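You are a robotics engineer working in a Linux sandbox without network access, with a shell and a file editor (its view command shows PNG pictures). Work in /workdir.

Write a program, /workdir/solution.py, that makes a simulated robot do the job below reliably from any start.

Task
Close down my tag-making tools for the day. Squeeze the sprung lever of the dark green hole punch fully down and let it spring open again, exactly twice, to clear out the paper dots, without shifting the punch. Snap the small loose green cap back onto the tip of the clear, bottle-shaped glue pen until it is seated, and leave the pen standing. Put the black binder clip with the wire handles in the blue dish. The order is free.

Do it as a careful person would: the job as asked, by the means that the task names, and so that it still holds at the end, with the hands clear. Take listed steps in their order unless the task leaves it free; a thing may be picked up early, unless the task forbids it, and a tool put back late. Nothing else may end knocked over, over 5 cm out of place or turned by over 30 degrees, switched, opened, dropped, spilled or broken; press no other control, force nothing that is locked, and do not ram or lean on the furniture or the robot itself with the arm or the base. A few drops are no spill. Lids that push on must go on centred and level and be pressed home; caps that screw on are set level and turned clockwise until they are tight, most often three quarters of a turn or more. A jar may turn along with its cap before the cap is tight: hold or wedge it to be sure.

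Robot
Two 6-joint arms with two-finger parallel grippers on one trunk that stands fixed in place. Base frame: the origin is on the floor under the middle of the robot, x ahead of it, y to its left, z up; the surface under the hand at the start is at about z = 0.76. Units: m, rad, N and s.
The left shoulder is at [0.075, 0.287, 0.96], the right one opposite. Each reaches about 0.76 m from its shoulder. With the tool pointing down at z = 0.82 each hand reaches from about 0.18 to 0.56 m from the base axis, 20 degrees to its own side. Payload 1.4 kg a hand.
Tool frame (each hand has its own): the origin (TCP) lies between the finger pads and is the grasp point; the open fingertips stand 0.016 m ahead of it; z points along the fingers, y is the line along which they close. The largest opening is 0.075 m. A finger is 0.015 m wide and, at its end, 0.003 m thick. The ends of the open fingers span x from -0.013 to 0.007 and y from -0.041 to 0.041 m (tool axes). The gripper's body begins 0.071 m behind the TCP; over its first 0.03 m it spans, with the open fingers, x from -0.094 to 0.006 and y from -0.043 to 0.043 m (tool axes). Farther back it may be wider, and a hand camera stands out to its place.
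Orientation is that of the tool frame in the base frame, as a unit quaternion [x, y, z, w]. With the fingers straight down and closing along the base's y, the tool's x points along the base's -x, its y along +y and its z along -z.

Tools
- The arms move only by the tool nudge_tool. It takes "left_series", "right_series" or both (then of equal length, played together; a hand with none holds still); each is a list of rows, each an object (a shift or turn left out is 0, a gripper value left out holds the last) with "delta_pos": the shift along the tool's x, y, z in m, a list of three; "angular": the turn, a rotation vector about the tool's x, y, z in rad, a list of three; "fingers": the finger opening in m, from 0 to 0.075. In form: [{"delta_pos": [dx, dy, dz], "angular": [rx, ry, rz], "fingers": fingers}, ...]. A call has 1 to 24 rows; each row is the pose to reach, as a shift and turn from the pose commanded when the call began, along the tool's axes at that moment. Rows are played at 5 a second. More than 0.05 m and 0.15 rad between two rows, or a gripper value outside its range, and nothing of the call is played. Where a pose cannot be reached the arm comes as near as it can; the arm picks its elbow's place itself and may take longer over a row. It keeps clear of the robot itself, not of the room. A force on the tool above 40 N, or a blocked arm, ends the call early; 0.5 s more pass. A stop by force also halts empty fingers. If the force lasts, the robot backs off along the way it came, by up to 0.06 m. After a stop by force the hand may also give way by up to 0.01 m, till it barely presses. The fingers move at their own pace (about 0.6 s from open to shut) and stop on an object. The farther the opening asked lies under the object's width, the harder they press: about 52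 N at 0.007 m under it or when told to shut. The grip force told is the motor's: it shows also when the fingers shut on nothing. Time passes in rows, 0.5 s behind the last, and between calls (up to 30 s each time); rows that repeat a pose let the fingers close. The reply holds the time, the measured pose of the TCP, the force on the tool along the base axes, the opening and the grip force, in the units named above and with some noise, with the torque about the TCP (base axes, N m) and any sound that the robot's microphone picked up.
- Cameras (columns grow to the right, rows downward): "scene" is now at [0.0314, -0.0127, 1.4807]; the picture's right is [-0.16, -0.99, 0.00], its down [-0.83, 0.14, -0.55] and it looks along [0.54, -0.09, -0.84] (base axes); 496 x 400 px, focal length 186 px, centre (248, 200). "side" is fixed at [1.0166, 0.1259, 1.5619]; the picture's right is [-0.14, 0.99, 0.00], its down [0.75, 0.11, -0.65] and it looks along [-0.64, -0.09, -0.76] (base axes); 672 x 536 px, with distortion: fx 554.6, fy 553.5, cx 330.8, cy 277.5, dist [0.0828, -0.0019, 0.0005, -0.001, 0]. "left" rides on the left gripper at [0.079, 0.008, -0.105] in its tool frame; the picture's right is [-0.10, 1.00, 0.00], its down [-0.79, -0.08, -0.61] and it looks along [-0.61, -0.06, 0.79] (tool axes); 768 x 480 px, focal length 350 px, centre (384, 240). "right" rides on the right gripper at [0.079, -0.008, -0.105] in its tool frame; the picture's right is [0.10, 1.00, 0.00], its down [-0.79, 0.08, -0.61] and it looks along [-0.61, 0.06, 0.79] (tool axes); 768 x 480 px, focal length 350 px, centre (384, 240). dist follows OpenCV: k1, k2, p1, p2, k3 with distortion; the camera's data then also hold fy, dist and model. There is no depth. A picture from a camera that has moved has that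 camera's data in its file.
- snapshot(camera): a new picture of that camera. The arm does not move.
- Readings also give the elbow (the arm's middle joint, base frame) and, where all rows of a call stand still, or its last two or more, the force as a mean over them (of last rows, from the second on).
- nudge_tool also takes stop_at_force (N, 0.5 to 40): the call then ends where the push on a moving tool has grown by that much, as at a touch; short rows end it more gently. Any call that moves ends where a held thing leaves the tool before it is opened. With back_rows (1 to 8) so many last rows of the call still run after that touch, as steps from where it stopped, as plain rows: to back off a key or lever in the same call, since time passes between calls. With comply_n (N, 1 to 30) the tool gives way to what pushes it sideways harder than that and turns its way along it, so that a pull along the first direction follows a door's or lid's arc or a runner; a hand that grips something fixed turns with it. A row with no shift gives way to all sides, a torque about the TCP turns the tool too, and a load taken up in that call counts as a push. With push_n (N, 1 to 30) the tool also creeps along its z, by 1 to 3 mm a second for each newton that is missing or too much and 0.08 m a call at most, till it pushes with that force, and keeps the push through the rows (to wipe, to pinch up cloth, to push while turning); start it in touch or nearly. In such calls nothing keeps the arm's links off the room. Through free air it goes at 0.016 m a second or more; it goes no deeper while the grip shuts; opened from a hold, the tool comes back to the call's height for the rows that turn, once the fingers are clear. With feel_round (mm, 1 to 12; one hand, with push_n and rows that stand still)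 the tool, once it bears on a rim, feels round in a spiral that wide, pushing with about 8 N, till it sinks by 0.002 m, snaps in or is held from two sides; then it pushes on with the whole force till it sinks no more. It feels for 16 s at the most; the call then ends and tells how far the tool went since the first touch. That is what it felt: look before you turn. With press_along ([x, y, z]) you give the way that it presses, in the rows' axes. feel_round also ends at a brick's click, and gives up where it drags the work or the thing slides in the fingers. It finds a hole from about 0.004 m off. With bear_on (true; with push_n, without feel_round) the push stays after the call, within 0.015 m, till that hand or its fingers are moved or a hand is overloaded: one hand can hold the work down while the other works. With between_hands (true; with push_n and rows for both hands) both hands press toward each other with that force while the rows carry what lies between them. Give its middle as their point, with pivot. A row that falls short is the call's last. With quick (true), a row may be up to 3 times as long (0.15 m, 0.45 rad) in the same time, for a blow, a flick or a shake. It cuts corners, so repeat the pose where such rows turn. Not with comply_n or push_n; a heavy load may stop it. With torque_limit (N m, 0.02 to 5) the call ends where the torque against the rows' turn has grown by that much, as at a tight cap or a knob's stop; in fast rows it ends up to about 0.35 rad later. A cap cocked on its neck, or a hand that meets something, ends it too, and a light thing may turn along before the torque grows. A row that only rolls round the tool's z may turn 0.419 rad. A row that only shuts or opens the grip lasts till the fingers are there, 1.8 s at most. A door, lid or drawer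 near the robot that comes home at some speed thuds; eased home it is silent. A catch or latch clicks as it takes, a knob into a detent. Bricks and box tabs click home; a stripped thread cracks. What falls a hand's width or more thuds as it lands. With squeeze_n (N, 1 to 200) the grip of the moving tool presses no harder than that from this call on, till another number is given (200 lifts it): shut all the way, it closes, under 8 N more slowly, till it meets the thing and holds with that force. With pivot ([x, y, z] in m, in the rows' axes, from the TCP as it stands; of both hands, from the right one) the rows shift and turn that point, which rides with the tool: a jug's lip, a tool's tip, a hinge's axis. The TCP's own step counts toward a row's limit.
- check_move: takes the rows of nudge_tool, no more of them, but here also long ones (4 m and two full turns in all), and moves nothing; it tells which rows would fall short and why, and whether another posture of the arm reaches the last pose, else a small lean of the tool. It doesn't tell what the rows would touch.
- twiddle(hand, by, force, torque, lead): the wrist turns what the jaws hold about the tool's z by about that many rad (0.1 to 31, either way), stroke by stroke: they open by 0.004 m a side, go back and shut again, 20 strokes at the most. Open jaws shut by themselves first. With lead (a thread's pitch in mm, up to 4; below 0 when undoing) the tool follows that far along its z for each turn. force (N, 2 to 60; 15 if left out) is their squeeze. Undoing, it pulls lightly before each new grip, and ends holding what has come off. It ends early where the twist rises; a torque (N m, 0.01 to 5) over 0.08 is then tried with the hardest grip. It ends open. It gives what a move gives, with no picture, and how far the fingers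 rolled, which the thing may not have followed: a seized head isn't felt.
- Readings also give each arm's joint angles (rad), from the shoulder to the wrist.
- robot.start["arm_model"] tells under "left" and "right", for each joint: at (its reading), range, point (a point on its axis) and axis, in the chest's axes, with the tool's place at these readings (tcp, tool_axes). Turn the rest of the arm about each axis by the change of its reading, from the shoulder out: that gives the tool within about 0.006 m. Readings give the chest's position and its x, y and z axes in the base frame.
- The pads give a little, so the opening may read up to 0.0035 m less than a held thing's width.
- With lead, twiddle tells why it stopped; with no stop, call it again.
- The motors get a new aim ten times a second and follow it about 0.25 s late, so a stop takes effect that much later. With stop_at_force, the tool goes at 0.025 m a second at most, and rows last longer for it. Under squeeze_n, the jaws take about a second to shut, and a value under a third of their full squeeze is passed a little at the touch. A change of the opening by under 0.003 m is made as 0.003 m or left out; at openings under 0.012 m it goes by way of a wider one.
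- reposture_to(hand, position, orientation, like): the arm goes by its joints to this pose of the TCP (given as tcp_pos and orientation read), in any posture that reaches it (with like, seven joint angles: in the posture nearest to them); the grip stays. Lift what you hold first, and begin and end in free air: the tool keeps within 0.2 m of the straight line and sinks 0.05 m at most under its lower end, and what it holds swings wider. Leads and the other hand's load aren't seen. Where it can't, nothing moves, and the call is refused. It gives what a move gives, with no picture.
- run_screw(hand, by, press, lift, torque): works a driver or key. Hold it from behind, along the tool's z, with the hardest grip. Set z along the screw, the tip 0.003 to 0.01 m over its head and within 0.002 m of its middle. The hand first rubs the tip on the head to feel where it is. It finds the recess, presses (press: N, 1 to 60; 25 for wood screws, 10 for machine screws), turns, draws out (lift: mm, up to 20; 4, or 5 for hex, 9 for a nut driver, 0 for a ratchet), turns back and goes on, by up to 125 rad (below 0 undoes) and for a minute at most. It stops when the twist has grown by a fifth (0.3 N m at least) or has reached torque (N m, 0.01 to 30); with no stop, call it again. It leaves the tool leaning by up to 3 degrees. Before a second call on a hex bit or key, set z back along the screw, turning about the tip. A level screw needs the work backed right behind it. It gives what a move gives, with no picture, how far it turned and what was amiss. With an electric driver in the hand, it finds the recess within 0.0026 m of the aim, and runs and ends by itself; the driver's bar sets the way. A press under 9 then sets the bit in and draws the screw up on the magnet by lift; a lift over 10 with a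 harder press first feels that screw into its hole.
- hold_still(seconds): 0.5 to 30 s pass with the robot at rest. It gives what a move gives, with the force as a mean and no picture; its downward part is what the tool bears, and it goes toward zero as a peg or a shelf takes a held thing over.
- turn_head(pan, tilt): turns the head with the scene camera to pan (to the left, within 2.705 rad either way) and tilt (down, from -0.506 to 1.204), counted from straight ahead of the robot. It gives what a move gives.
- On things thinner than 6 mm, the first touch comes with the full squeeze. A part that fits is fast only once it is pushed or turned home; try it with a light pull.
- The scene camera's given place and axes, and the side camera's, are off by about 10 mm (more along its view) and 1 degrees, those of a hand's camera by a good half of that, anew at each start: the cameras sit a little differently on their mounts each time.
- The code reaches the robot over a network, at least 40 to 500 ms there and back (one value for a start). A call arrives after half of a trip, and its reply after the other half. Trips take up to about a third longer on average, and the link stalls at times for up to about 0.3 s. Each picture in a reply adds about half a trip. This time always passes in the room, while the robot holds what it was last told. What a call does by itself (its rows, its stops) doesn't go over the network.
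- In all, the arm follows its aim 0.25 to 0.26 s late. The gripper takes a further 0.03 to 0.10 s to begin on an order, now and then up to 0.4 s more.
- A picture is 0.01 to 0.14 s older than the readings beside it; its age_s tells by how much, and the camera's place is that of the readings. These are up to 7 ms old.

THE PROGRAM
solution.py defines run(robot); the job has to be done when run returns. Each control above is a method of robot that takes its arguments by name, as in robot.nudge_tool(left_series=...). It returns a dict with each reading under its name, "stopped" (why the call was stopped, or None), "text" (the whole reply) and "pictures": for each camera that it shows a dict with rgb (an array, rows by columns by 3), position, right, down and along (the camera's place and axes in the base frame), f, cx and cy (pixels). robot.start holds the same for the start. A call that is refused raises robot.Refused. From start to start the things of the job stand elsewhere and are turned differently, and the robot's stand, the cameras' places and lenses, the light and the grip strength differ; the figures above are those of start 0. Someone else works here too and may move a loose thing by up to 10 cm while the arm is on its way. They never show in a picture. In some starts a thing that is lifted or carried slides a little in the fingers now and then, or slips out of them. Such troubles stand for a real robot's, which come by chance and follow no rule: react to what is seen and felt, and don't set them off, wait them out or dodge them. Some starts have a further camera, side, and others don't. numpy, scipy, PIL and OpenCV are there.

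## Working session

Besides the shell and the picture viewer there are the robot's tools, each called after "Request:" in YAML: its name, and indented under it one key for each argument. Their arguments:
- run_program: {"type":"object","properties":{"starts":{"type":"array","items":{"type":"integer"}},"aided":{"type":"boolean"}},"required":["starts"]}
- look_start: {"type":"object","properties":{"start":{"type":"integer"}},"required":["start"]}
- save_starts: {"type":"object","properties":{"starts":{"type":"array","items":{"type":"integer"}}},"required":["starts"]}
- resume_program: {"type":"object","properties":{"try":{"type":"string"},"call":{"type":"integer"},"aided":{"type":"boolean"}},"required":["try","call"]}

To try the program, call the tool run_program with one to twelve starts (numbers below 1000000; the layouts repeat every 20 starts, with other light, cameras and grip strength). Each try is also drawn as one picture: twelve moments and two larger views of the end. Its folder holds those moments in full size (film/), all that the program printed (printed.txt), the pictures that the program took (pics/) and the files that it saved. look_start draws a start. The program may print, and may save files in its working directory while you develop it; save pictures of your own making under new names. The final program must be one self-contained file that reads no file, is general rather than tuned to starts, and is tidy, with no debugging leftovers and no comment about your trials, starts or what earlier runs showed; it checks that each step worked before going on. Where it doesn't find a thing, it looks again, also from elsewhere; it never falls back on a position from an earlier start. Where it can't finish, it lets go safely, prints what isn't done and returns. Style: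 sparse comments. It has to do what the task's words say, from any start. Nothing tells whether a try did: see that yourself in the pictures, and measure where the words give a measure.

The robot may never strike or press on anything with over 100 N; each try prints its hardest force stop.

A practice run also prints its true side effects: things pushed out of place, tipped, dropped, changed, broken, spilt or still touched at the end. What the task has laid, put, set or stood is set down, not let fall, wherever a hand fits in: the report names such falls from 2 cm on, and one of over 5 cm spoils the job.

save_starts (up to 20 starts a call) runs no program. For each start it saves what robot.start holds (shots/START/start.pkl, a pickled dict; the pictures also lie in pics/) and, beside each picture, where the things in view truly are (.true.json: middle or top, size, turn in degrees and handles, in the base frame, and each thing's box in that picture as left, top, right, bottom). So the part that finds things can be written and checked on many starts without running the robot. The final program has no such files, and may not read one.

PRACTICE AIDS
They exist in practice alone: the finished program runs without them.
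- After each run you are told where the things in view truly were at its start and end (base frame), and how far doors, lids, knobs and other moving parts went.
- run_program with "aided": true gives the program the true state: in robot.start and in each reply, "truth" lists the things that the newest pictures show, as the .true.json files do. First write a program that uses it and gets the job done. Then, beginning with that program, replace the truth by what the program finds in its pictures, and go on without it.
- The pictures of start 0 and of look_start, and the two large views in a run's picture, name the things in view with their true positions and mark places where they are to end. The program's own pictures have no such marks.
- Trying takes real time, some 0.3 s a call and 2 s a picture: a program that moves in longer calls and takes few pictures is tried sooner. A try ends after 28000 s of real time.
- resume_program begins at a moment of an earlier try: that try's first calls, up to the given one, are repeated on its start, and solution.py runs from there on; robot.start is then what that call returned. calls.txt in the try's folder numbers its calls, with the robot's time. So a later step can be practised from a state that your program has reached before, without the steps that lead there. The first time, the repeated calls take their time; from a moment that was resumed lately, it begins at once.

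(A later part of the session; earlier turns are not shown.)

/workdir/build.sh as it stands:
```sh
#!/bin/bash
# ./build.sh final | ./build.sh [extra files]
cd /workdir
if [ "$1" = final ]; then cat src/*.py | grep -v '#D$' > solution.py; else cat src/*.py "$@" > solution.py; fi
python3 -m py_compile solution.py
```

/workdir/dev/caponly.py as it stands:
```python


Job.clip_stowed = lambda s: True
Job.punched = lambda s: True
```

```bash
cd /workdir && sed -n 1,86p solution.py; sed -n 486,845p solution.py
```

```text
"""Punch twice, cap the glue pen and put the binder clip in the dish.

The arms are soft and their readings are off, so the hand cameras first calibrate them on the
grain of the table top. Things are then found by fitting their outlines in several pictures.
"""
from functools import lru_cache
from itertools import product

import cv2
import numpy as np
from scipy import ndimage
from scipy.optimize import minimize
from scipy.spatial.transform import Rotation

HANDS = ("left", "right")
TABLE = 0.76
UP = np.array([0.0, 0.0, 1.0])
CIRCLE = np.array([(np.cos(a), np.sin(a), 0) for a in np.arange(20) * np.pi / 10])
ELBOW = 0.55  # with a straighter elbow the force that is reckoned from the motors runs wild


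class Trouble(Exception):
    """A step could not be done."""


class Again(Trouble):
    """A thing is not where it was taken to be, and the step has to begin anew."""


# ---------------------------------------------------------------- geometry

def norm(v):
    return float(np.linalg.norm(v))


def turn(v):
    return Rotation.from_rotvec(v).as_matrix()


def turn_of(R):
    return Rotation.from_matrix(R).as_rotvec()


def wrap(a):
    return (a + np.pi) % (2 * np.pi) - np.pi


def flat(angle):
    return np.array([np.cos(angle), np.sin(angle), 0.0])


def spot(xy, height=0.0):
    return np.array([xy[0], xy[1], TABLE + height])


def attitude(heading, lean, roll=0.0):
    """Fingers down, leaning towards the heading, then rolled about themselves."""
    return turn(UP * heading) @ turn([0, -lean, 0]) @ np.diag([-1.0, 1, -1]) @ turn(UP * roll)


def ramp(x, low, high):
    return np.clip((x - low) / (high - low), 0, 1)


def lathe(*profile):
    """Points on a turned shape, from (height, radius) pairs in mm."""
    return np.vstack([r * CIRCLE + z * UP for z, r in profile]) / 1000


def prism(half, *outline):
    """Corners of an outline of (x, z) pairs in mm, drawn out to both sides."""
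    return np.array([(x, side * half, z) for x, z in outline for side in (-1, 1)]) / 1000


def block(half, x0, x1, z0, z1):
    return prism(half, (x0, z0), (x1, z0), (x1, z1), (x0, z1))


def gripper(width):
    """The convex parts of a hand, in its tool frame: two fingers, body, wrist, camera."""
    finger = np.array([(-4, 0, 15.8), (7.8, 0, 15.8), (-4, 3, 15.8), (7.8, 3, 15.8),
                       (-90, 0, -64), (11, 0, -64), (-90, 12, -64), (11, 26, -64)]) / 1000 + [0, width / 2, 0]
    return [finger, finger * [1, -1, 1], block(50, -94, 10, -100, -64),
            block(32, -78, -10, -200, -100), block(20, 70, 104, -136, -102)]



# ---------------------------------------------------------------- finding things

class Patch:
    """The part of a view round a thing, for trying outlines on."""

    SIZE = 128

    def __init__(self, view, shape, p, R, slack=0.008):
        self.view, self.shape = view, shape
        uv = view.project(p + shape.points @ R.T)
        scale = view.K[0, 0] / max((p - view.c) @ view.R[:, 2], 0.03)
        span = np.ptp(uv, axis=0).max() + 2 * (slack + shape.rim) * scale
        self.zoom = self.SIZE / span
        self.corner = (uv.min(axis=0) + uv.max(axis=0) - span) / 2
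        self.rim = int(max(3, 2 * shape.rim * scale * self.zoom))
        M = np.c_[np.eye(2), -self.corner] * self.zoom
        self.paint, self.clear = (cv2.warpAffine(image, M, (self.SIZE,) * 2).astype(np.float32).ravel() / 255
                                  for image in (view.paints[shape.paint], view.clear))
        self.paint *= self.clear
        self.sharpness = min(1.0, scale * shape.span / 40) * min(1.0, scale / 1400)

    def draw(self, p, R):
        body, around = np.zeros((2, self.SIZE, self.SIZE), np.uint8)
        for solid, value in self.shape.solids:
            uv = (self.view.project(p + solid @ R.T) - self.corner) * self.zoom
            hull = cv2.convexHull(np.round(np.clip(uv, -2000, 2000) * 16).astype(np.int32))
            cv2.fillConvexPoly(body, hull, value, cv2.LINE_AA, 4)
            cv2.fillConvexPoly(around, hull, 1, cv2.LINE_8, 4)
        return body, cv2.dilate(around, np.ones((self.rim | 1,) * 2, np.uint8))

    def score(self, p, R):
        """How well the outline and the paint agree, and how much that counts."""
        body, around = self.draw(p, R)
        body = body.ravel().astype(np.float32) / 255
        both, seen = body @ self.paint, body @ self.clear
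        share = seen / max(body.sum(), 1)
        return both / max(seen + around.ravel() @ self.paint - both, 1), ramp(share, 0.1, 0.9)


def agreement(patches, p, R):
    """The mean score in several pictures, and how many pictures' worth of the thing they show."""
    scores, shares = np.array([patch.score(p, R) for patch in patches]).reshape(-1, 2).T
    weights = shares * [patch.sharpness for patch in patches]
    return scores @ weights / max(weights.sum(), 1e-6), shares.sum()


def climb(score, start, steps, fine=0.04):
    simplex = np.vstack([np.zeros(len(steps)), np.eye(len(steps))])
    options = {"initial_simplex": simplex, "xatol": fine, "fatol": 1, "maxfev": 150}
    best = minimize(lambda v: -score(start + v * steps), simplex[0], method="Nelder-Mead", options=options)
    return start + best.x * steps


class Shape:
    """The look of a thing on the table; its place is (x, y, yaw).

    Its bulk is a list of upright cylinders: how far along the thing, radius, height.
    """

    def __init__(self, name, paint, solids, enough, bulk, covers=(), turns=False, rim=0.004, detail=None):
        self.name, self.paint, self.enough, self.bulk = name, paint, enough, bulk
        self.turns, self.rim, self.detail = turns, rim, detail
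        self.solids = [(s, 255) for s in solids] + [(s, 0) for s in covers]
        self.points = np.vstack([s for s, _ in self.solids])
        self.middle = (np.vstack(solids).min(axis=0) + np.vstack(solids).max(axis=0)) / 2
        self.span = np.ptp(self.points, axis=0).max()

    @staticmethod
    def pose(place):
        return spot(place), turn(UP * place[2])

    def alike(self, one, two):
        return abs(wrap(one[2] - two[2])) < 0.25 and norm(one[:2] - two[:2]) < 0.005 + 0.03 * self.span

    def patches(self, views, place):
        p, R = self.pose(place)
        return [Patch(view, self, p, R) for view in views if view.sees(p + self.points @ R.T).mean() > 0.3]

    def judge(self, views, place):
        return agreement(self.patches(views, place), *self.pose(place))

    def fit(self, views, place, step=0.003, fine=0.04):
        patches = [patch for patch in self.patches(views, place) if patch.score(*self.pose(place))[1] > 0]
        patches = sorted(patches, key=lambda patch: -patch.sharpness)[:6]
        if not patches:
            return place
        free = 3 if self.turns else 2
        steps = np.array([step, step, 2 * step / self.span])[:free]
        best = climb(lambda v: agreement(patches, *self.pose(np.r_[v, place[free:]]))[0], place[:free], steps, fine)
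        return np.r_[best, place[free:]]

    def guesses(self, view):
        """Places at which blobs of the right paint and size could be the thing."""
        mask = ((view.paints[self.paint] > 127) & (view.clear > 0)).astype(np.uint8)
        mask = cv2.morphologyEx(mask, cv2.MORPH_OPEN, np.ones((5, 5) if self.paint == "pale" else (3, 3), np.uint8))
        _, _, stats, centres = cv2.connectedComponentsWithStats(mask)
        for area, centre in zip(stats[1:, cv2.CC_STAT_AREA], centres[1:]):
            p = spot(view.lift(centre, self.middle[2]))
            if area < 25 or not (0.05 < p[0] < 0.87 and abs(p[1]) < 0.6) or norm(p - view.c) > 0.7:
                continue
            full = cv2.contourArea(cv2.convexHull(view.project(p + self.points).astype(np.float32)))
            if not 0.2 < area / full < 2:
                continue
            tried = []
            for yaw in np.arange(18 if self.turns else 1) * np.pi / 9:
                place = np.r_[(p - turn(UP * yaw) @ self.middle)[:2], yaw]
                tried.append((self.judge([view], place)[0], place))
            score, place = max(tried, key=lambda t: t[0])
            if score > 0.5 * self.enough:
                yield self.fit([view], place, 0.004, 0.25)

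    def find(self, views, shown=1.5):
        """The best score that the thing gets in these views, and its place; None if that is too low."""
        places = [place for view in views for place in self.guesses(view)]
        places.sort(key=lambda place: -np.prod(np.minimum(self.judge(views, place), (1, 3))))
        fits = []
        while places and len(fits) < 5:
            fits.append(self.fit(views, places.pop(0)))
            places = [v for v in places if norm(v[:2] - fits[-1][:2]) > 0.5 * self.span + 0.004]
        if self.turns:
            fits += [self.fit(views, v + np.r_[2 * self.middle[0] * flat(v[2])[:2], np.pi]) for v in fits]
        best = (self.enough, None)
        for place in fits:
            score, seen = self.judge(views, place)
            ring = spot(place) + CIRCLE * (self.span / 2 + 0.02)
            score -= 0.25 * (1 - ramp(np.mean(sorted(view.bareness(ring) for view in views)[-2:]), 0.2, 0.8))
            if self.detail:
                score -= 0.3 * ramp(-self.detail(views, place) / max(seen, 1), -1, 0)
            if seen >= shown and score > best[0]:
                best = (score, place)
        return best


def edge_strength(view, points, along):
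    """How plainly edges that run this way show at these points, from -1 to 1."""
    uv = view.project(points)
    way = view.project(points + 0.0005 * along) - uv
    way /= np.linalg.norm(way, axis=-1, keepdims=True) + 1e-9
    image = np.log(cv2.GaussianBlur(view.rgb.astype(np.float32), (0, 0), 0.8) + 6)

    def sample(source, at):
        return cv2.remap(source, at.astype(np.float32), None, cv2.INTER_LINEAR)

    def change(d):
        step = sample(image, uv + d) - sample(image, uv - d)
        mean = step.mean(axis=-1)
        return mean ** 2 + np.sum((step - mean[..., None]) ** 2, axis=-1)

    across, on = change(way[..., ::-1] * [1, -1]), change(way)
    clear = sample(cv2.erode(view.clear, np.ones((5, 5), np.uint8)), uv) > 250
    return clear * (across - on) / (across + on + 0.05 ** 2)


def pen_axis(views, place):
    """The pen's place by the edges of its foot, collar and nozzle, and how plainly they show."""
    sides = [(z, r, a, 1) for a in (-1.53, 1.53) for z, r in np.r_[np.linspace((1, 11), (16, 11.3), 8),
             np.linspace((94, 10.8), (99, 10.8), 6), np.linspace((101, 3.2), (112, 1.1), 10)]]
    arcs = [(z, r, a, 0) for z, r in ((0, 11), (93.3, 10.8)) for a in np.linspace(-1.2, 1.2, 12)]
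    arcs += [(99.3, 10.8, np.pi + side * a, 0) for side in (-1, 1) for a in np.linspace(0.45, 1.3, 6)]
    z, r, a, upright = np.array(sides + arcs).T[..., None]
    offsets = np.stack(np.meshgrid(*[np.arange(-20, 21) * 0.00025] * 2, [0.0]), axis=-1).reshape(-1, 1, 3)
    total, count = np.zeros(len(offsets)), 1
    for view in views:
        angle = a + np.arctan2(view.c[1] - place[1], view.c[0] - place[0])
        outward = np.hstack([np.cos(angle), np.sin(angle), 0 * angle])
        points = spot(place) + (r * outward + z * UP) / 1000
        total += edge_strength(view, points + offsets, np.where(upright, UP, np.cross(UP, outward))).sum(axis=1)
        count += view.sees(points, 3).sum()
    total = ndimage.gaussian_filter(total.reshape(41, 41), 1.5, mode="nearest")
    return place + offsets[np.argmax(total), 0], total.max() / count


def wire_strength(views, place):
    """How plainly the clip's wire handles show on the side that this place has them."""
    p, R = Shape.pose(place)
    points = np.array([[(x, side * (y + 0.07 * (x - 0.018)), 0.008) for x in np.arange(0.018, 0.037, 0.001)]
                       for side in (-1, 1) for y in np.arange(0.003, 0.008, 0.0005)])
    return sum(edge_strength(v, p + points @ R.T, R[:, 0]).mean(axis=1).reshape(2, -1).max(axis=1).sum() for v in views)


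COLLAR, NOZZLE = 0.1, 0.1135
CAP_SOLIDS = [lathe((0, 6.6), (6, 6.6), (10, 6), (13, 5.2), (15.3, 4.3)), lathe((15, 1.9), (18, 1.5))]
CAP = Shape("cap", "green", CAP_SOLIDS, 0.6, [(0, 0.008, 0.02)])
LYING_CAP = Shape("cap", "green", [(s - 0.0045 * UP) @ turn([0, -np.pi / 2, 0]) + 0.0064 * UP for s in CAP_SOLIDS],
                  0.6, [(0.004, 0.012, 0.014)], turns=True)
CAP_ON_PEN = Shape("cap", "green", [s + COLLAR * UP for s in CAP_SOLIDS], 0.6, [])
PEN = Shape("glue pen", "pale", [lathe((20, 11.5), (35, 14.5), (55, 16), (75, 15), (90, 12.3), (99.5, 10.8))],
            0.4, [(0, 0.022, 0.09), (0, 0.016, 0.104), (0, 0.012, 0.122)], rim=0.008)
PUNCH = Shape("hole punch", "green",
              [block(24.5, -48.5, 48.5, 3, 13), block(17, -38, -10, 13, 41),
               prism(14, (-40, 34), (-40, 37), (13, 51), (13, 48))],
              0.6, [(-0.028, 0.033, 0.043), (0, 0.028, 0.053), (0.033, 0.03, 0.065)],
              covers=[prism(17.5, (12.5, 50), (12.5, 51.5), (55.5, 63.5), (55.5, 62))], turns=True, rim=0.008)
CLIP = Shape("binder clip", "black", [prism(15.7, (-10, 0), (-2, 0), (10.5, 5.5), (7, 13.5), (-9, 16))],
             0.5, [(0, 0.02, 0.018), (0.028, 0.014, 0.012)], turns=True, detail=wire_strength)
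DISH = Shape("blue dish", "blue", [lathe((12, 41), (22, 49), (33, 55))], 0.6, [(0, 0.056, 0.034)], rim=0.01)
SHAPES = (CAP, LYING_CAP, CAP_ON_PEN, PEN, PUNCH, CLIP, DISH)


# ---------------------------------------------------------------- motion

GAINS = np.array([80.0, 77.0, 80.0, 19.5, 10.0, 10.0])
LAG = np.array([0.003, 0.013, 0.006, 0.006, 0.005, 0.005])
LEAD = 0.138  # with its aim any farther from the hand, the robot takes the arm to be blocked
OPEN = 0.075
GENTLE, FIRM = 12, 200  # the tapered cap can shoot out of a firm grip
HIGH = TABLE + 0.155
TIP = np.array([0.003, 0, 0.0158])
TOE = np.array([0.0073, 0, 0.0158])  # the corner of the fingertips that is lowest when they lean


class Arm:
    """Moves one arm by true poses."""

    def __init__(self, rig, hand):
        self.rig, self.hand = rig, hand
        self.body = rig.survey.bodies[hand]
        self.chain = self.body.chain
        self.foot = self.chain.points[0]
        self.side = np.sign(self.foot[1])
        self.aim, self.unsure = self.q(), False
        self.held, self.cargo = 0.0, np.zeros((0, 3))

    def read(self, name):
        return self.rig.state[f"{self.hand}_{name}"]

    def q(self):
        return np.array(self.read("joint angles"))[self.chain.used]

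    def pose(self, point=(0, 0, 0)):
        return self.body.tool(self.q(), point)[:2]

    def apart(self, q1, q2):
        return norm(self.chain.pose(q1)[0] - self.chain.pose(q2)[0])

    def heading(self, p):
        return np.arctan2(p[1] - self.foot[1], p[0] - self.foot[0])

    def distance(self, p):
        return norm(p[:2] - self.foot[:2])

    def joints(self, p, R, margin=0.02):
        seed = np.r_[self.heading(p), 0.6, 1.3, 0.8, 1.57, 0] * [self.chain.axes[0, 2], 1, 1, 1, 1, 1]
        return self.body.joints(p, R, seed, margin)

    def reaches(self, p, R):
        lens, lean = p + R @ self.body.lens, R[:, 2] @ flat(self.heading(p))
        if self.distance(p) < 0.2 + 0.1 * lean or (lens[0] < 0.195 and abs(lens[1]) < 0.22 and lens[2] < 0.97):
            return False
        return self.joints(p, R, 0.06)[1] < 5e-4

    def parts(self, q, width):
        """The convex parts of the hand and the forearm, in the room."""
        p, R, _ = self.body.tool(q)
        points = self.chain.frames(q)[2]
        cube = block(40, -40, 40, -40, 40)
        forearm = [np.vstack([points[i] + cube, points[i + 1] + cube]) for i in (2, 3, 4)]
        return [p + part @ R.T for part in gripper(width)] + forearm

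    def series(self, aims, fingers=None):
        """Joint aims as rows for the robot, counted from the present aim."""
        p0, R0 = self.chain.pose(self.aim)
        grip = {} if fingers is None else {"fingers": float(fingers)}
        rows = [{"delta_pos": (R0.T @ (p - p0)).tolist(), "angular": turn_of(R0.T @ R).tolist(), **grip}
                for p, R in map(self.chain.pose, aims)]
        return {self.hand + "_series": rows}

    def allowed(self, q, force):
        """Whether the robot would let the arm come down to q and press there with this force."""
        top = ([q] + self.ascent(q))[-1]
        aims = [*np.linspace(self.aim, top, 7)[1:], q, self.bearing(q, force, TIP)]
        text = self.rig.call("check_move", **self.series(aims))["text"]
        return str(len(aims)) not in text.partition("fall short: row")[2].partition("(")[0]

    def play(self, aims, fingers=None, **options):
        """Plays a list of joint aims, and tells whether they were stopped."""
        for first in range(0, len(aims), 24):
            lead, part = self.aim - self.q(), aims[first:first + 24]
            reply = self.rig.call("nudge_tool", **self.series(part, fingers), **options)
            stopped = reply["stopped"] or "out of reach" in reply["text"]
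            self.aim = part[-1]
            if stopped:
                self.rig.call("hold_still", seconds=1.0)
                self.aim, self.unsure = self.q() + lead * (not reply["stopped"]), True
            if self.read("width") < 0.4 * self.held:
                self.held, self.cargo = 0.0, np.zeros((0, 3))
                raise Again("it slipped out of the fingers")
            if stopped:
                return True
        return False

    def glide(self, goals, pace=0.04, fingers=None):
        """Goes through joint aims, in rows no longer than the pace."""
        aims, low, high = [self.aim], self.chain.limits[:, 0] + 0.01, self.chain.limits[:, 1] - 0.01
        for goal in goals:
            start, goal = aims[-1], np.clip(goal, low, high)
            count = int(np.abs(goal - start).max() / 0.1) + 1
            while True:
                steps = np.linspace(start, goal, count + 1)
                poses = [self.chain.pose(q) for q in steps]
                gaps = [pose_gap(*a, *b) for a, b in zip(poses, poses[1:])]
                if all(norm(gap[:3]) < pace and norm(gap[3:]) < 0.12 for gap in gaps):
                    break
                count += 1
            aims += list(steps[1:])
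        return self.play(aims[1:] + aims[-1:], fingers)

    def line(self, p, R, q):
        """Joint angles along the straight line from the pose at q."""
        p0, R0, _ = self.body.tool(q)
        swing = turn_of(R @ R0.T)
        count = int(np.ceil(max(norm(p - p0) / 0.03, norm(swing) / 0.1, 1)))
        path = []
        for t in np.arange(1, count + 1) / count:
            q = self.body.joints(p0 + t * (p - p0), turn(t * swing) @ R0, q, 0.02)[0]
            path.append(q)
        return path

    def follow(self, path, **options):
        """Goes along joint angles through free air; tells whether it failed to."""
        aims = [q + LAG * np.clip((q - before) / 0.006, -1, 1) for before, q in zip([self.q()] + path, path)]
        stopped = self.glide(aims, **options)
        if self.apart(self.aim, self.q()) > 0.04:
            self.aim, self.unsure, stopped = self.q(), True, True
        return stopped

    def move(self, p, R, **options):
        return self.follow(self.line(p, R, self.q()), **options)

    def ascent(self, q):
        """Joint angles straight up from q, till the whole hand is above the things on the table."""
        p, R, _ = self.body.tool(q)
        lowest = p[2] + (np.vstack(gripper(OPEN)) @ R[2]).min()
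        return self.line(p + UP * (HIGH - lowest), R, q) if lowest < HIGH - 0.003 else []

    def rise(self, **options):
        """Goes straight up; after a stop, the aim is taken anew from where the arm hangs freely."""
        for _ in range(3):
            path = self.ascent(self.q())
            if path:
                self.follow(path, **options)
            if not self.unsure:
                return
            self.rig.call("hold_still", seconds=1.0)
            self.aim, self.unsure = self.q(), False

    def travel(self, p, R, fingers=OPEN):
        """Goes up, over and down to a pose."""
        self.rise()
        goal = self.joints(p, R)[0]
        path = self.ascent(goal)[::-1] + [goal]
        if self.follow(path[:1], fingers=None if self.held else fingers) or (path[1:] and self.follow(path[1:])):
            raise Again(f"the {self.hand} arm was stopped on its way")

    def park(self):
        p = np.array([0.25, 0.48 * self.side, 0.99])
        if norm(self.pose()[0] - p) > 0.03:
            self.travel(p, attitude(self.heading(p), 0.1))
```

```bash
cd /workdir && diff -r src src_v8 && echo same; cat /tmp/ed1.py; ./build.sh dev/rec.py dev/caponly.py && wc -l solution.py
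```

```text
same
import re
def sub(f, a, b, n=1):
    s = open(f).read()
    assert s.count(a) >= 1, (f, a)
    assert n != 1 or s.count(a) == 1, (f, a, s.count(a))
    open(f, 'w').write(s.replace(a, b))
def between(f, start, end, new):
    s = open(f).read(); i = s.index(start); j = s.index(end, i) if end else len(s)
    open(f, 'w').write(s[:i] + new + s[j:])
1680 solution.py
```

Request:
run_program:
  starts: [7432,7440,7447]
  aided: true

```text
start 7432: the program ran to its end; ended at 277 s after 202 calls; force stops 0; side effects: none; picture: runs/052_start7432/film.png
truly, at the start (base frame, m): punch lever middle [0.262, -0.191, 0.81], turned to -0.0 degrees (shut 0.0, open 22.0); glue pen middle [0.347, -0.17, 0.817], turned 0.0 degrees; binder clip middle [0.546, 0.045, 0.768], turned -134.0 degrees; blue sorting dish middle [0.537, 0.198, 0.776], turned -37.0 degrees; one-hole punch middle [0.251, -0.18, 0.78], turned -135.0 degrees; stapler arm middle [0.39, -0.359, 0.774], turned to -0.0 degrees (shut 0.0, open 7.0); cap of the glue pen middle [0.41, -0.014, 0.769], turned -135.0 degrees; staple magazine middle [0.373, -0.373, 0.774], turned to -0.0 degrees (shut 0.0, open 4.0); rose-gold stapler middle [0.366, -0.382, 0.774], turned -32.0 degrees; cream hang card with a checked header middle [0.511, -0.235, 0.762], turned -130.0 degrees; brown kraft card middle [0.404, -0.388, 0.76], turned -101.0 degrees; aged tan card middle [0.477, -0.356, 0.761], turned -180.0 degrees; plain white card middle [0.538, -0.244, 0.76], turned -142.0 degrees; strip of tape backing middle [0.485, -0.381, 0.762], its own corners [[0.486, -0.366, 0.763], [0.475, -0.392, 0.762], [0.482, -0.396, 0.762], [0.493, -0.368, 0.763]], 100% lying open; thin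 torn strip middle [0.525, -0.383, 0.76], its own corners [[0.53, -0.36, 0.76], [0.511, -0.402, 0.76], [0.514, -0.405, 0.76], [0.53, -0.384, 0.76]], 100% lying open; windmill postage stamp middle [0.587, -0.266, 0.762], turned -131.0 degrees
truly, at the end (base frame, m): punch lever middle [0.262, -0.191, 0.81], turned to -0.0 degrees (shut 0.0, open 22.0); glue pen middle [0.346, -0.171, 0.817], turned 1.0 degrees; binder clip middle [0.546, 0.045, 0.768], turned -134.0 degrees; blue sorting dish middle [0.537, 0.198, 0.776], turned -37.0 degrees; strip of white gauze middle [0.152, -0.477, 0.761], its own corners [[0.186, -0.412, 0.761], [0.089, -0.521, 0.76], [0.116, -0.544, 0.76], [0.213, -0.434, 0.762]], 96% lying open; rose-gold stapler middle [0.366, -0.382, 0.774], turned -32.0 degrees; pale yellow card middle [0.385, -0.495, 0.76], turned -141.0 degrees; art brush middle [0.279, -0.612, 0.765], turned -45.0 degrees; staple magazine middle [0.373, -0.373, 0.774], turned to -0.0 degrees (shut 0.0, open 4.0); stapler arm middle [0.39, -0.359, 0.774], turned to -0.0 degrees (shut 0.0, open 7.0); brown kraft card middle [0.404, -0.388, 0.76], turned -101.0 degrees; cut-out tea card middle [0.417, -0.555, 0.764], turned -149.0 degrees; narrow dust flap of the white box middle [0.482, -0.515, 0.81], turned to -0.0 degrees (shut 155.0, open 0.0); open white scrap box middle [0.442, -0.565, 0.782], turned -139.0 degrees; cap of the craft glue middle [0.539, -0.539, 0.884], turned 177.0 degrees; piece of inked corrugated board middle [0.479, -0.486, 0.762], turned -135.0 degrees
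truly, parts that move: punch lever turns from 0 (shut) to 22 (open) degrees: -0 at the start, -0 to -0 on the way, -0 at the end; stapler arm turns from 0 (shut) to 7 (open) degrees: -0 at the start, -0 to -0 on the way, -0 at the end; staple magazine turns from 0 (shut) to 4 (open) degrees: -0 at the start, -0 to -0 on the way, -0 at the end; narrow dust flap of the white box turns from 155 (shut) to 0 (open) degrees: -0 at the start, -0 to -0 on the way, -0 at the end; barcode flap of the game carton turns from -5 (shut) to 150 (open) degrees: -0 at the start, -0 to -0 on the way, -0 at the end; blue side tab of the game carton turns from -5 (shut) to 150 (open) degrees: -0 at the start, -0 to -0 on the way, -0 at the end

start 7440: the program ran to its end; ended at 152 s after 98 calls; force stops 0; side effects: none; picture: runs/052_start7440/film.png
truly, at the start (base frame, m): punch lever middle [0.333, -0.191, 0.81], turned to -0.0 degrees (shut 0.0, open 22.0); glue pen middle [0.382, -0.062, 0.817], turned -58.0 degrees; binder clip middle [0.433, 0.09, 0.768], turned 45.0 degrees; blue sorting dish middle [0.722, 0.173, 0.776], turned -109.0 degrees; one-hole punch middle [0.322, -0.18, 0.78], turned -135.0 degrees; cap of the glue pen middle [0.481, -0.014, 0.769], turned -135.0 degrees; stapler arm middle [0.461, -0.359, 0.774], turned to -0.0 degrees (shut 0.0, open 7.0); staple magazine middle [0.444, -0.373, 0.774], turned to -0.0 degrees (shut 0.0, open 4.0); rose-gold stapler middle [0.437, -0.382, 0.774], turned -32.0 degrees; cream hang card with a checked header middle [0.582, -0.235, 0.762], turned -130.0 degrees; brown kraft card middle [0.475, -0.388, 0.76], turned -101.0 degrees; plain white card middle [0.608, -0.244, 0.76], turned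 -142.0 degrees; aged tan card middle [0.547, -0.356, 0.761], turned -180.0 degrees; blue side tab of the game carton middle [0.662, -0.139, 0.772], turned to -0.0 degrees (shut -5.0, open 150.0); strip of tape backing middle [0.555, -0.381, 0.762], its own corners [[0.557, -0.366, 0.763], [0.546, -0.392, 0.762], [0.552, -0.396, 0.762], [0.564, -0.368, 0.763]], 100% lying open; strip of white gauze middle [0.223, -0.477, 0.761], its own corners [[0.257, -0.412, 0.761], [0.16, -0.521, 0.76], [0.187, -0.544, 0.76], [0.283, -0.434, 0.762]], 96% lying open
truly, at the end (base frame, m): punch lever middle [0.333, -0.191, 0.81], turned to -0.0 degrees (shut 0.0, open 22.0); glue pen middle [0.382, -0.063, 0.817], turned -59.0 degrees; binder clip middle [0.433, 0.09, 0.768], turned 45.0 degrees; blue sorting dish middle [0.722, 0.173, 0.776], turned -109.0 degrees; strip of white gauze middle [0.223, -0.477, 0.761], its own corners [[0.257, -0.412, 0.761], [0.16, -0.521, 0.76], [0.187, -0.544, 0.76], [0.283, -0.434, 0.762]], 96% lying open; art brush middle [0.35, -0.612, 0.765], turned -45.0 degrees; rose-gold stapler middle [0.437, -0.382, 0.774], turned -32.0 degrees; staple magazine middle [0.444, -0.373, 0.774], turned to -0.0 degrees (shut 0.0, open 4.0); pale yellow card middle [0.456, -0.495, 0.76], turned -141.0 degrees; stapler arm middle [0.461, -0.359, 0.774], turned to -0.0 degrees (shut 0.0, open 7.0); brown kraft card middle [0.475, -0.388, 0.76], turned -101.0 degrees; cut-out tea card middle [0.488, -0.555, 0.764], turned -149.0 degrees; open white scrap box middle [0.513, -0.565, 0.782], turned -139.0 degrees; narrow dust flap of the white box middle [0.553, -0.515, 0.81], turned to -0.0 degrees (shut 155.0, open 0.0); piece of inked corrugated board middle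 [0.55, -0.486, 0.762], turned -135.0 degrees; strip of peeled liner middle [0.546, -0.496, 0.764], turned -152.0 degrees
truly, parts that move: punch lever turns from 0 (shut) to 22 (open) degrees: -0 at the start, -0 to -0 on the way, -0 at the end; stapler arm turns from 0 (shut) to 7 (open) degrees: -0 at the start, -0 to -0 on the way, -0 at the end; staple magazine turns from 0 (shut) to 4 (open) degrees: -0 at the start, -0 to -0 on the way, -0 at the end; blue side tab of the game carton turns from -5 (shut) to 150 (open) degrees: -0 at the start, -0 to -0 on the way, -0 at the end; narrow dust flap of the white box turns from 155 (shut) to 0 (open) degrees: -0 at the start, -0 to -0 on the way, -0 at the end; barcode flap of the game carton turns from -5 (shut) to 150 (open) degrees: -0 at the start, -0 to -0 on the way, -0 at the end

start 7447: the program ran to its end; ended at 145 s after 94 calls; force stops 0; side effects: none; picture: runs/052_start7447/film.png
truly, at the start (base frame, m): punch lever middle [0.297, -0.156, 0.81], turned to -0.0 degrees (shut 0.0, open 22.0); glue pen middle [0.463, -0.035, 0.817], turned 15.0 degrees; binder clip middle [0.538, 0.12, 0.768], turned 128.0 degrees; blue sorting dish middle [0.66, 0.204, 0.776], turned -37.0 degrees; one-hole punch middle [0.286, -0.145, 0.78], turned -135.0 degrees; cap of the glue pen middle [0.445, 0.021, 0.769], turned -135.0 degrees; stapler arm middle [0.426, -0.324, 0.774], turned to -0.0 degrees (shut 0.0, open 7.0); staple magazine middle [0.408, -0.337, 0.774], turned to -0.0 degrees (shut 0.0, open 4.0); rose-gold stapler middle [0.402, -0.347, 0.774], turned -32.0 degrees; cream hang card with a checked header middle [0.547, -0.199, 0.762], turned -130.0 degrees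; brown kraft card middle [0.439, -0.353, 0.76], turned -101.0 degrees; plain white card middle [0.573, -0.209, 0.76], turned -142.0 degrees; aged tan card middle [0.512, -0.32, 0.761], turned -180.0 degrees; strip of white gauze middle [0.187, -0.442, 0.761], its own corners [[0.221, -0.377, 0.761], [0.124, -0.485, 0.76], [0.152, -0.509, 0.76], [0.248, -0.398, 0.762]], 96% lying open; strip of tape backing middle [0.52, -0.346, 0.762], its own corners [[0.522, -0.331, 0.763], [0.51, -0.357, 0.762], [0.517, -0.361, 0.762], [0.528, -0.333, 0.763]], 100% lying open; blue side tab of the game carton middle [0.626, -0.104, 0.772], turned to -0.0 degrees (shut -5.0, open 150.0)
truly, at the end (base frame, m): punch lever middle [0.297, -0.156, 0.81], turned to -0.0 degrees (shut 0.0, open 22.0); glue pen middle [0.466, -0.036, 0.817], turned 14.0 degrees; binder clip middle [0.538, 0.12, 0.768], turned 128.0 degrees; blue sorting dish middle [0.66, 0.204, 0.776], turned -37.0 degrees; strip of white gauze middle [0.187, -0.442, 0.761], its own corners [[0.221, -0.377, 0.761], [0.124, -0.485, 0.76], [0.152, -0.509, 0.76], [0.248, -0.398, 0.762]], 96% lying open; art brush middle [0.315, -0.576, 0.765], turned -45.0 degrees; pale yellow card middle [0.421, -0.46, 0.76], turned -141.0 degrees; rose-gold stapler middle [0.402, -0.347, 0.774], turned -32.0 degrees; staple magazine middle [0.408, -0.337, 0.774], turned to -0.0 degrees (shut 0.0, open 4.0); cut-out tea card middle [0.452, -0.519, 0.764], turned -149.0 degrees; open white scrap box middle [0.477, -0.53, 0.782], turned -139.0 degrees; stapler arm middle [0.426, -0.324, 0.774], turned to -0.0 degrees (shut 0.0, open 7.0); narrow dust flap of the white box middle [0.518, -0.48, 0.81], turned to -0.0 degrees (shut 155.0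, open 0.0); brown kraft card middle [0.439, -0.353, 0.76], turned -101.0 degrees; cap of the craft glue middle [0.574, -0.503, 0.884], turned 177.0 degrees; cut-out ticket card middle [0.49, -0.56, 0.764], turned -123.0 degrees
truly, parts that move: punch lever turns from 0 (shut) to 22 (open) degrees: -0 at the start, -0 to -0 on the way, -0 at the end; stapler arm turns from 0 (shut) to 7 (open) degrees: -0 at the start, -0 to -0 on the way, -0 at the end; staple magazine turns from 0 (shut) to 4 (open) degrees: -0 at the start, -0 to -0 on the way, -0 at the end; blue side tab of the game carton turns from -5 (shut) to 150 (open) degrees: -0 at the start, -0 to -0 on the way, -0 at the end; narrow dust flap of the white box turns from 155 (shut) to 0 (open) degrees: -0 at the start, -0 to -0 on the way, -0 at the end; barcode flap of the game carton turns from -5 (shut) to 150 (open) degrees: -0 at the start, -0 to -0 on the way, -0 at the end
```

```bash
cd /workdir && grep -v "TRUE\|lower" runs/052_start7432/notes.txt | cut -c1-190 | head -120; echo; grep "lower" runs/052_start7432/notes.txt | cut -c1-150 | head -50
```

```text
[34] links [8, 11, 4, 6, 14, 11, 8, 6, 7, 11, 5, 9, 11, 7, 6, 4] [True, True]
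[34] find cap 0 [np.float64(0.89), np.float64(0.77), 0.6] [ 0.4113 -0.0135  0.    ]
[34] find glue pen 3 [np.float64(0.79)] [ 0.3496 -0.1709  0.    ]
[34] find hole punch 4 [np.float64(0.85)] [ 0.2533 -0.1826  5.4771]
[34] find binder clip 5 [np.float64(0.8)] [0.5354 0.058  5.5371]
[34] find blue dish 6 [np.float64(0.9)] [0.5346 0.2005 0.    ]
[39] plan cap 0.956462200811011 right [ 0.316   0.2577 -0.9131]
[41]   check glue pen 0.81 1.0 [-1.3 -0.8  0. ] 0.8
[45]   check cap 0.93 1.0 [0.3 0.3 0. ] 0.92
[47]   check cap 0.93 1.0 [ 0.1 -0.   0. ] 0.93
[49]   check cap 0.87 1.0 [-0.2 -0.1  0. ] 0.87
[51]   settle 2 [ 0.2 -0.   0.   2.  -2.   1.8]
[53]   held 0.98 [ 0.5 -0.7] 0.0121 0.97
[59]   settle 0 [ 0.3  0.1 -0.9  2.3 -5.5 -2.1]
[60]   held 0.94 [-0.7 -1.2] 0.0109 0.88
[60]   axis 0.39 [-0.25 -0.75  0.  ]
[60]   off -0.6
[66]   settle 6 [ 0.1 -0.1  0.6  4.  -4.8 -1.3]
[74]   press 1.5 [  2.9   0.4 103.6] [-1.9, -0.5, 3.0] 3.6 [ -2.2 -10.4  -0.6  -6.2   0.1  -0. ]
[75]   press 3.0 [  3.1   1.5 103.2] [-0.3, -0.8, 4.0] 4.7 [ 2.8 -8.4 -0.6 -9.2  4.1 -0. ]
[76]   press 4.5 [  4.5   1.4 103.1] [-0.6, 0.0, 5.2] 6.0 [ 0.8 -3.4 -5.6 -9.2  4.1 -0. ]
[77]   press 6.0 [  3.9   1.1 102.4] [-0.9, -0.5, 6.4] 7.0 [ 0.8 -1.4 -5.6 -7.2  4.1 -0. ]
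[78]   press 7.5 [  3.8   0.6 102.3] [1.7, 0.7, 8.7] 8.4 [-0.2 -1.4 -5.6 -6.2  4.1 -2. ]
[79]   press 9.0 [  3.1   0.3 101.8] [3.1, 1.4, 9.3] 9.5 [-0.2 -1.4 -3.6 -6.2  4.1 -2. ]
[80]   press 10.5 [  2.5   1.  101.5] [1.2, 0.0, 8.6] 10.7 [ 2.8 -1.4 -2.6 -6.2  5.1 -0. ]
[81]   press 12.0 [  1.4  -0.1 101.4] [0.1, -0.2, 12.6] 12.2 [ 0.8 -1.4 -3.6  0.8  5.1 -0. ]
[82]   press 13.5 [  1.1   0.3 101.2] [0.9, -1.5, 11.0] 13.5 [ 2.8 -1.4 -2.6 -0.2  5.1 -2. ]
[84]   press eased [  4.9   2.2 103.1] [-0.4, -0.5, 0.4]
[84] NOSNAP 0
[92] find glue pen 3 [np.float64(0.74)] [ 0.3488 -0.1721  0.    ]
[97]   settle 1 [ 0.2 -0.4  1.1  3.1 -7.6 -0.7]
[98]   held 0.95 [-0.6 -1.2] 0.0105 0.88
[98]   axis 0.39 [0. 0. 0.]
[98]   off 0.7
[102]   settle 4 [-0.1  0.2  0.7 -2.5 -1.3 -2. ]
[111]   press 1.5 [  3.7   1.7 103.2] [-3.0, -1.6, 2.8] 3.6 [  1.6  -7.7  -0.9 -11.3   2.2  -0. ]
[112]   press 3.0 [  3.7   1.1 102.6] [1.1, -1.0, 3.7] 4.6 [ -0.4  -5.7  -0.9 -11.3   2.2  -0. ]
[113]   press 4.5 [  3.3   0.8 102.5] [-2.0, -0.6, 4.3] 5.9 [-0.4 -5.7 -0.9 -9.3  2.2 -0. ]
[114]   press 6.0 [  3.2   1.1 102.5] [-1.7, -0.9, 6.9] 7.3 [-0.4 -5.7 -0.9 -9.3  0.2 -3. ]
[115]   press 7.5 [  2.4   1.  102. ] [0.8, -0.1, 8.2] 8.4 [ 1.6 -5.7  1.1 -9.3  2.2 -3. ]
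[116]   press 9.0 [  2.2   0.9 101.8] [0.3, -1.0, 8.3] 9.7 [ 1.6 -3.7 -0.9 -6.3  2.2 -3. ]
[117]   press 10.5 [  1.5   0.6 101.2] [-0.6, -1.0, 9.9] 10.9 [ 1.6 -3.7  1.1 -6.3  2.2 -3. ]
[118]   press 12.0 [  1.6   0.3 101. ] [-0.7, 0.7, 11.7] 12.2 [-0.4 -3.7  2.1 -7.3  0.2 -3. ]
[119]   press 13.5 [  1.4   0.6 101. ] [-1.3, -1.0, 11.8] 13.6 [ 1.6 -3.7  2.1 -7.3  2.2 -2. ]
[120]   press 15.0 [  1.1   0.5 100.6] [-1.2, -0.3, 12.1] 14.9 [ 1.6 -2.7  2.1 -6.3  2.2 -2. ]
[122]   press eased [  5.1   3.7 102.7] [2.2, -0.3, 1.4]
[122] NOSNAP 1
[130] find glue pen 3 [np.float64(0.75)] [ 0.3479 -0.1726  0.    ]
[130] AGAIN the cap did not snap on
[138]   UNSETTLED [-1.5 -0.8 -2.6 -5.6  3.8  1.3]
[147] find cap 0 [np.float64(0.88), np.float64(0.74), 0.6] [ 0.417  -0.0092  0.    ]
[152] plan cap 0.9707057702074475 right [ 0.3162  0.2575 -0.9131]
[154]   check glue pen 0.81 1.0 [-1.2 -0.5  0. ] 0.81
[158]   check cap 0.93 1.0 [ 0.1 -0.   0. ] 0.93
[160]   check cap 0.93 1.0 [-0.2  0.2  0. ] 0.92
[162]   check cap 0.88 1.0 [-0.1 -0.2  0. ] 0.88
[166]   settle 4 [ 0.8 -0.   0.8 -0.4 -0.3 -1.3]
[168]   held 0.99 [ 0.5 -1. ] 0.0113 0.97
[174]   settle 0 [ 0.5  0.3 -1.1  3.6 -5.1 -1.2]
[175]   held 0.97 [ 0.1 -0.1] 0.0113 0.97
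[175]   axis 0.39 [-0.25  0.    0.  ]
[175]   off -0.6
[176]   settle 1 [ 0.7  0.1  0.4  4.7 -7.8 -0.2]
[184]   press 1.5 [  0.7   0.6 101.8] [-2.4, 0.2, 3.0] 2.8 [ 0.3 -5.5 -0.3 -0.8 -1.2  0. ]
[185]   press 3.0 [  1.2   1.  101.5] [-1.6, 0.1, 4.4] 4.0 [ 1.3 -5.5  1.7 -5.8 -0.2  0. ]
[186]   press 4.5 [  1.1   0.6 100.9] [-1.2, 0.3, 5.0] 5.2 [ 0.3 -3.5  1.7 -5.8 -0.2  0. ]
[187]   press 6.0 [  0.5   0.3 100.2] [-2.3, -0.4, 7.3] 6.4 [ 0.3 -1.5  1.7 -3.8 -0.2  0. ]
[188] REPLY ['heard: snap']
[188]   press 7.5 [ 0.9  0.  99.9] [-0.9, 0.3, 7.3] 7.6 [-1.7 -1.5  3.7 -7.8 -1.2  0. ]
[189]   press 9.5 [ 0.6  0.3 98.9] [-2.0, -0.7, 9.7] 9.0 [ -1.7   0.5   5.7 -10.8  -3.2   0. ]
[191]   press eased [  2.9   3.  100.9] [-0.6, 0.7, 2.2]
[198]   capped 0.92 1.0 [ 0.6 -0.4  0. ]
[200]   capped 0.91 1.0 [0. 0. 0.]

[66]   lower [ -0.1   0.1 116.9] [-2.8 -8.6 -2.2 -6.4  0.3  2.4]
[67]   lower [  1.7   1.1 114.8] [-2.2  4.3 -0.  -0.1  2.2  0.4]
[68]   lower [ -0.   -0.1 111.1] [-2.6  3.9 -1.6  0.7  0.6  0.3]
[69]   lower [  0.8   0.3 110.2] [-2.5 11.2 -1.4  2.8  0.5  0.3]
[70]   lower [  0.1  -0.  107.5] [-2.4  8.9 -1.   2.3  0.4  0.2]
[71]   lower [ -0.6  -0.3 105.1] [-2.2  8.  -0.7 -0.5  0.2  0.2]
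[72]   lower [  0.8  -0.4 103.7] [-0.1  9.6 -0.4  1.6  0.1  0.1]
[102]   lower [  0.1  -0.2 116.8] [ 2.9 -8.4 -1.8 -1.2  0.5 -0.8]
[103]   lower [  0.9   0.5 116.2] [ 1.4 12.3 -1.7  1.2 -1.4 -0.7]
[104]   lower [  0.1   0.1 112.9] [ 1.3  7.9 -1.4  1.5 -1.3 -0.6]
[105]   lower [ -0.9  -0.3 109.3] [ 1.2  3.2 -1.2 -0.9 -1.1 -0.5]
[106]   lower [  0.5   0.3 108.8] [ 1.2 12.8 -1.1  0.6 -1.  -0.4]
[107]   lower [ -0.4  -0.1 105.5] [ 1.1  8.7 -0.8 -0.7 -0.9 -0.3]
[108]   lower [  0.3  -0.5 104.8] [ 3.1 13.1 -0.5 -1.9 -0.8 -0.2]
[109]   lower [  2.3   1.5 103.2] [ 0.2 11.3  1.8  6.2 -2.2 -0.1]
[176]   lower [ -0.7  -0.1 117.1] [-0.7  4.8  4.7 -4.3 -1.2  2.1]
[177]   lower [ -0.9  -0.2 113.9] [-1.1  5.8  2.8 -3.8 -1.1  2.1]
[178]   lower [ -1.1   0.2 111.4] [-2.4  6.9  2.9 -6.2 -1.   0.1]
[179]   lower [ -0.7   0.3 108.4] [-3.3  6.9  0.1 -2.6 -0.5 -0.1]
[180]   lower [  0.1   0.2 106.6] [-3.2  8.6  0.3 -2.  -0.   1.8]
[181]   lower [ -0.    0.1 104.6] [-3.5  8.7  0.6 -2.6 -0.   1.8]
[182]   lower [  0.1   0.2 102.2] [-3.7  7.   0.9 -1.7 -0.   1.8]
```

```bash
cd /workdir && grep -v "TRUE" runs/052_start7440/notes.txt | cut -c1-190 | tail -42; echo;  grep -v "TRUE" runs/052_start7447/notes.txt | cut -c1-190 | tail -42
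```

```text
[34] find blue dish 6 [np.float64(0.9)] [0.7265 0.1622 0.    ]
[37] plan cap 1.1154754183168398 left [ 0.325  -0.2462 -0.9131]
[39]   check glue pen 0.75 1.0 [-0.3 -0.   0. ] 0.75
[43]   check cap 0.93 1.0 [ 0.1 -0.1  0. ] 0.93
[45]   check cap 0.93 1.0 [ 0.  -0.1  0. ] 0.93
[47]   check cap 0.92 1.0 [0.  0.1 0. ] 0.92
[52]   settle 5 [ 0.8  0.3  0.7  0.6 -0.3  0.6]
[54]   held 0.99 [-0.4 -0.4] 0.0116 0.97
[61]   settle 1 [ 0.1 -0.1 -0.5 -1.1 -3.3  2.2]
[62]   held 0.94 [0.3 2. ] 0.0105 0.77
[62]   axis 0.53 [-0.5  0.5  0. ]
[62]   off -1.2
[64]   settle 2 [-0.1 -0.1  1.3  3.  -0.5  2.2]
[65]   held 0.94 [ 0.1 -0.1] 0.0105 0.94
[65]   axis 0.56 [-0.5  0.5  0. ]
[65]   off -1.1
[67]   settle 2 [-0.2  0.1  0.3  4.4  0.9  4. ]
[68]   held 0.94 [-0.1  0.1] 0.0105 0.94
[68]   axis 0.56 [-0.5  0.5  0. ]
[68]   off -0.2
[71]   settle 3 [ 0.4 -0.6  0.9  5.5  1.   2. ]
[71]   lower [ -0.4   0.6 116.6] [ 4.9  6.8 -4.9 -2.   1.1 -3.1]
[72]   lower [ -0.5  -0.8 117.3] [ 3.1 12.9 -3.  -3.5  1.4 -3. ]
[73]   lower [  0.3  -1.7 117.1] [ 2.2 17.4 -4.9  2.8  2.1 -3. ]
[74]   lower [ -0.   -0.8 115.7] [ 1.2 14.7 -5.8  5.   0.8 -2.9]
[75]   lower [  0.4  -0.3 111.8] [ 2.6  5.1  4.3 -2.   3.2 -2.9]
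[76]   lower [ -0.1  -0.6 111.3] [ 0.9 11.4  4.4 -2.3  1.5 -2.8]
[77]   lower [  0.8  -0.1 110.6] [ 2.4 15.8  1.5  1.2  1.9 -2.8]
[78]   lower [ -1.9   1.6 104.1] [ 1.2  7.1  1.6 -6.   1.8 -2.7]
[79]   lower [ -1.3   0.8 102.9] [ 0.7 10.5  1.5 -9.4  2.1 -2.6]
[81]   press 1.5 [  0.2  -0.8 102.2] [0.8, -0.6, 2.5] 2.7 [ 0.7 -4.4 -0.2 -0.7 -0.2  0.1]
[82]   press 3.0 [  0.5   0.5 101.1] [0.5, -1.0, 6.3] 3.9 [-1.3 -2.4 -0.2  1.3 -0.2 -1.9]
[83]   press 4.5 [  0.    0.4 101.3] [-1.2, 2.2, 4.8] 5.5 [ 0.7 -1.4 -3.2  5.3  2.8 -1.9]
[84]   press 6.0 [  0.8  -1.2 101.2] [-3.9, 4.4, 5.7] 6.9 [ 0.7 -1.4 -1.2 -3.7  0.8  0.1]
[85]   press 7.5 [  1.   -0.7 100.9] [-1.0, 0.6, 8.9] 8.3 [ 0.7 -1.4 -0.2 -3.7  2.8 -1.9]
[86]   press 9.0 [  1.2  -0.5 100.9] [1.0, 0.4, 9.9] 9.7 [ 1.7 -1.4 -0.2 -3.7  6.8 -1.9]
[87] REPLY ['heard: snap']
[87]   press 10.5 [ 0.   0.2 99.3] [-2.8, 3.9, 10.4] 10.9 [ 1.7  0.6  1.8 -1.7  4.8 -1.9]
[88]   press 12.5 [-0.3  0.6 99.1] [-0.2, 2.7, 12.9] 12.8 [ 1.7 -1.4  5.8 -3.7  4.8 -1.9]
[90]   press eased [ -0.6  -0.4 100.6] [-1.2, 1.1, 0.4]
[95]   capped 0.93 1.0 [ 0.4 -1.   0. ]
[97]   capped 0.93 1.0 [0. 0. 0.]

[34] links [8, 13, 5, 6, 12, 11, 6, 7, 10, 11, 6, 9, 9, 5, 6, 4] [True, True]
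[34] find cap 0 [np.float64(0.88), np.float64(0.75), 0.6] [0.4342 0.0213 0.    ]
[34] find glue pen 3 [np.float64(0.81)] [ 0.4518 -0.0354  0.    ]
[34] find hole punch 4 [np.float64(0.87)] [ 0.275  -0.1452  5.4846]
[34] find binder clip 5 [np.float64(0.79)] [0.5384 0.1283 3.7773]
[34] find blue dish 6 [np.float64(0.89)] [0.6464 0.2049 0.    ]
[41] plan cap 2.191193221515302 left [ 0.2142 -0.6236 -0.7518]
[43]   check glue pen 0.86 1.0 [-0.7  0.   0. ] 0.85
[47]   check cap 0.94 1.0 [ 0.1 -0.7  0. ] 0.92
[49]   check cap 0.94 1.0 [ 0.3 -0.5  0. ] 0.93
[51]   check cap 0.93 1.0 [ 0.5 -0.5  0. ] 0.91
[52]   settle 1 [ 0.8  0.  -0.6  0.7 -2.2 -0.4]
[54]   held 0.99 [-0.1 -0.4] 0.0108 0.98
[62]   settle 2 [ 0.8 -0.1  1.  -5.5 -2.1  1.5]
[63]   held 0.99 [-0.2 -0. ] 0.0106 0.99
[63]   axis 0.54 [-0.5   0.75  0.  ]
[63]   off -1.3
[65]   settle 2 [-0.   0.3  0.4 -0.4 -1.4  2.4]
[66]   held 0.99 [-0.1  0. ] 0.0106 0.99
[66]   axis 0.52 [-0.5  1.   0. ]
[66]   off 0.0
[68]   settle 2 [ 0.4 -0.3  1.2 -2.  -3.   2.3]
[68]   lower [ -0.4   0.3 116.3] [ 1.   7.9  2.1 -8.8 -2.   0.6]
[69]   lower [  0.3  -0.3 116.8] [ 1.1 13.1  2.1 -7.9 -1.8  0.6]
[70]   lower [  0.4  -0.3 115. ] [ 1.1 15.3 -2.8 -0.2 -1.7  0.7]
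[71]   lower [  0.    0.2 111.5] [ 1.2 14.4 -7.7  5.9 -1.5  2.8]
[72]   lower [ -2.1   0.5 106.1] [-0.6 10.1 -9.7  1.9 -1.5  0.9]
[73]   lower [ -1.1  -0.3 105.5] [ -1.7  13.6 -10.    0.8  -1.    1. ]
[74]   lower [  0.5   1.  103.9] [  1.2  14.9 -10.   -0.1  -0.4   1.1]
[76]   press 1.5 [  0.3  -0.1 101.3] [-2.7, 1.2, 2.6] 2.0 [ 0.5 -2.4 -0.3  0.2  1.9  0. ]
[77]   press 3.0 [  0.7   0.4 101.3] [-0.9, 1.7, 3.5] 3.4 [-1.5 -2.4 -0.3  0.2 -0.1  0. ]
[78]   press 4.5 [  1.1  -0.4 100.5] [1.3, 0.2, 4.7] 4.6 [-1.5 -0.4  1.7 -6.8 -2.1  0. ]
[79]   press 6.0 [ 1.  -0.5 99.6] [-4.2, 2.7, 5.2] 5.8 [-1.5  0.6  3.7 -9.8 -2.1  2. ]
[80]   press 7.5 [ 0.3 -1.2 99.6] [-1.6, 1.8, 7.9] 7.3 [ 0.5  0.6  3.7 -9.8 -2.1  2. ]
[81]   press 9.0 [ 0.4 -2.2 98.3] [-2.2, 1.7, 8.2] 8.4 [  2.5   4.6   3.7 -14.8  -0.1   2. ]
[82] REPLY ['heard: snap']
[82]   press 10.5 [ 0.6 -1.7 97.3] [-2.4, 1.7, 9.5] 9.6 [  0.5   6.6   3.7 -14.8  -3.1   2. ]
[83]   press 12.5 [ 0.4 -2.1 97.2] [-2.0, 1.6, 11.1] 11.4 [  0.5   6.6   4.7 -16.8  -5.1   2. ]
[85]   press eased [  2.3  -3.1 101.2] [0.1, 0.1, 0.7]
[91]   capped 0.92 1.0 [ 3.9 -1.3  0. ]
[93]   capped 0.91 1.0 [0. 0. 0.]
```

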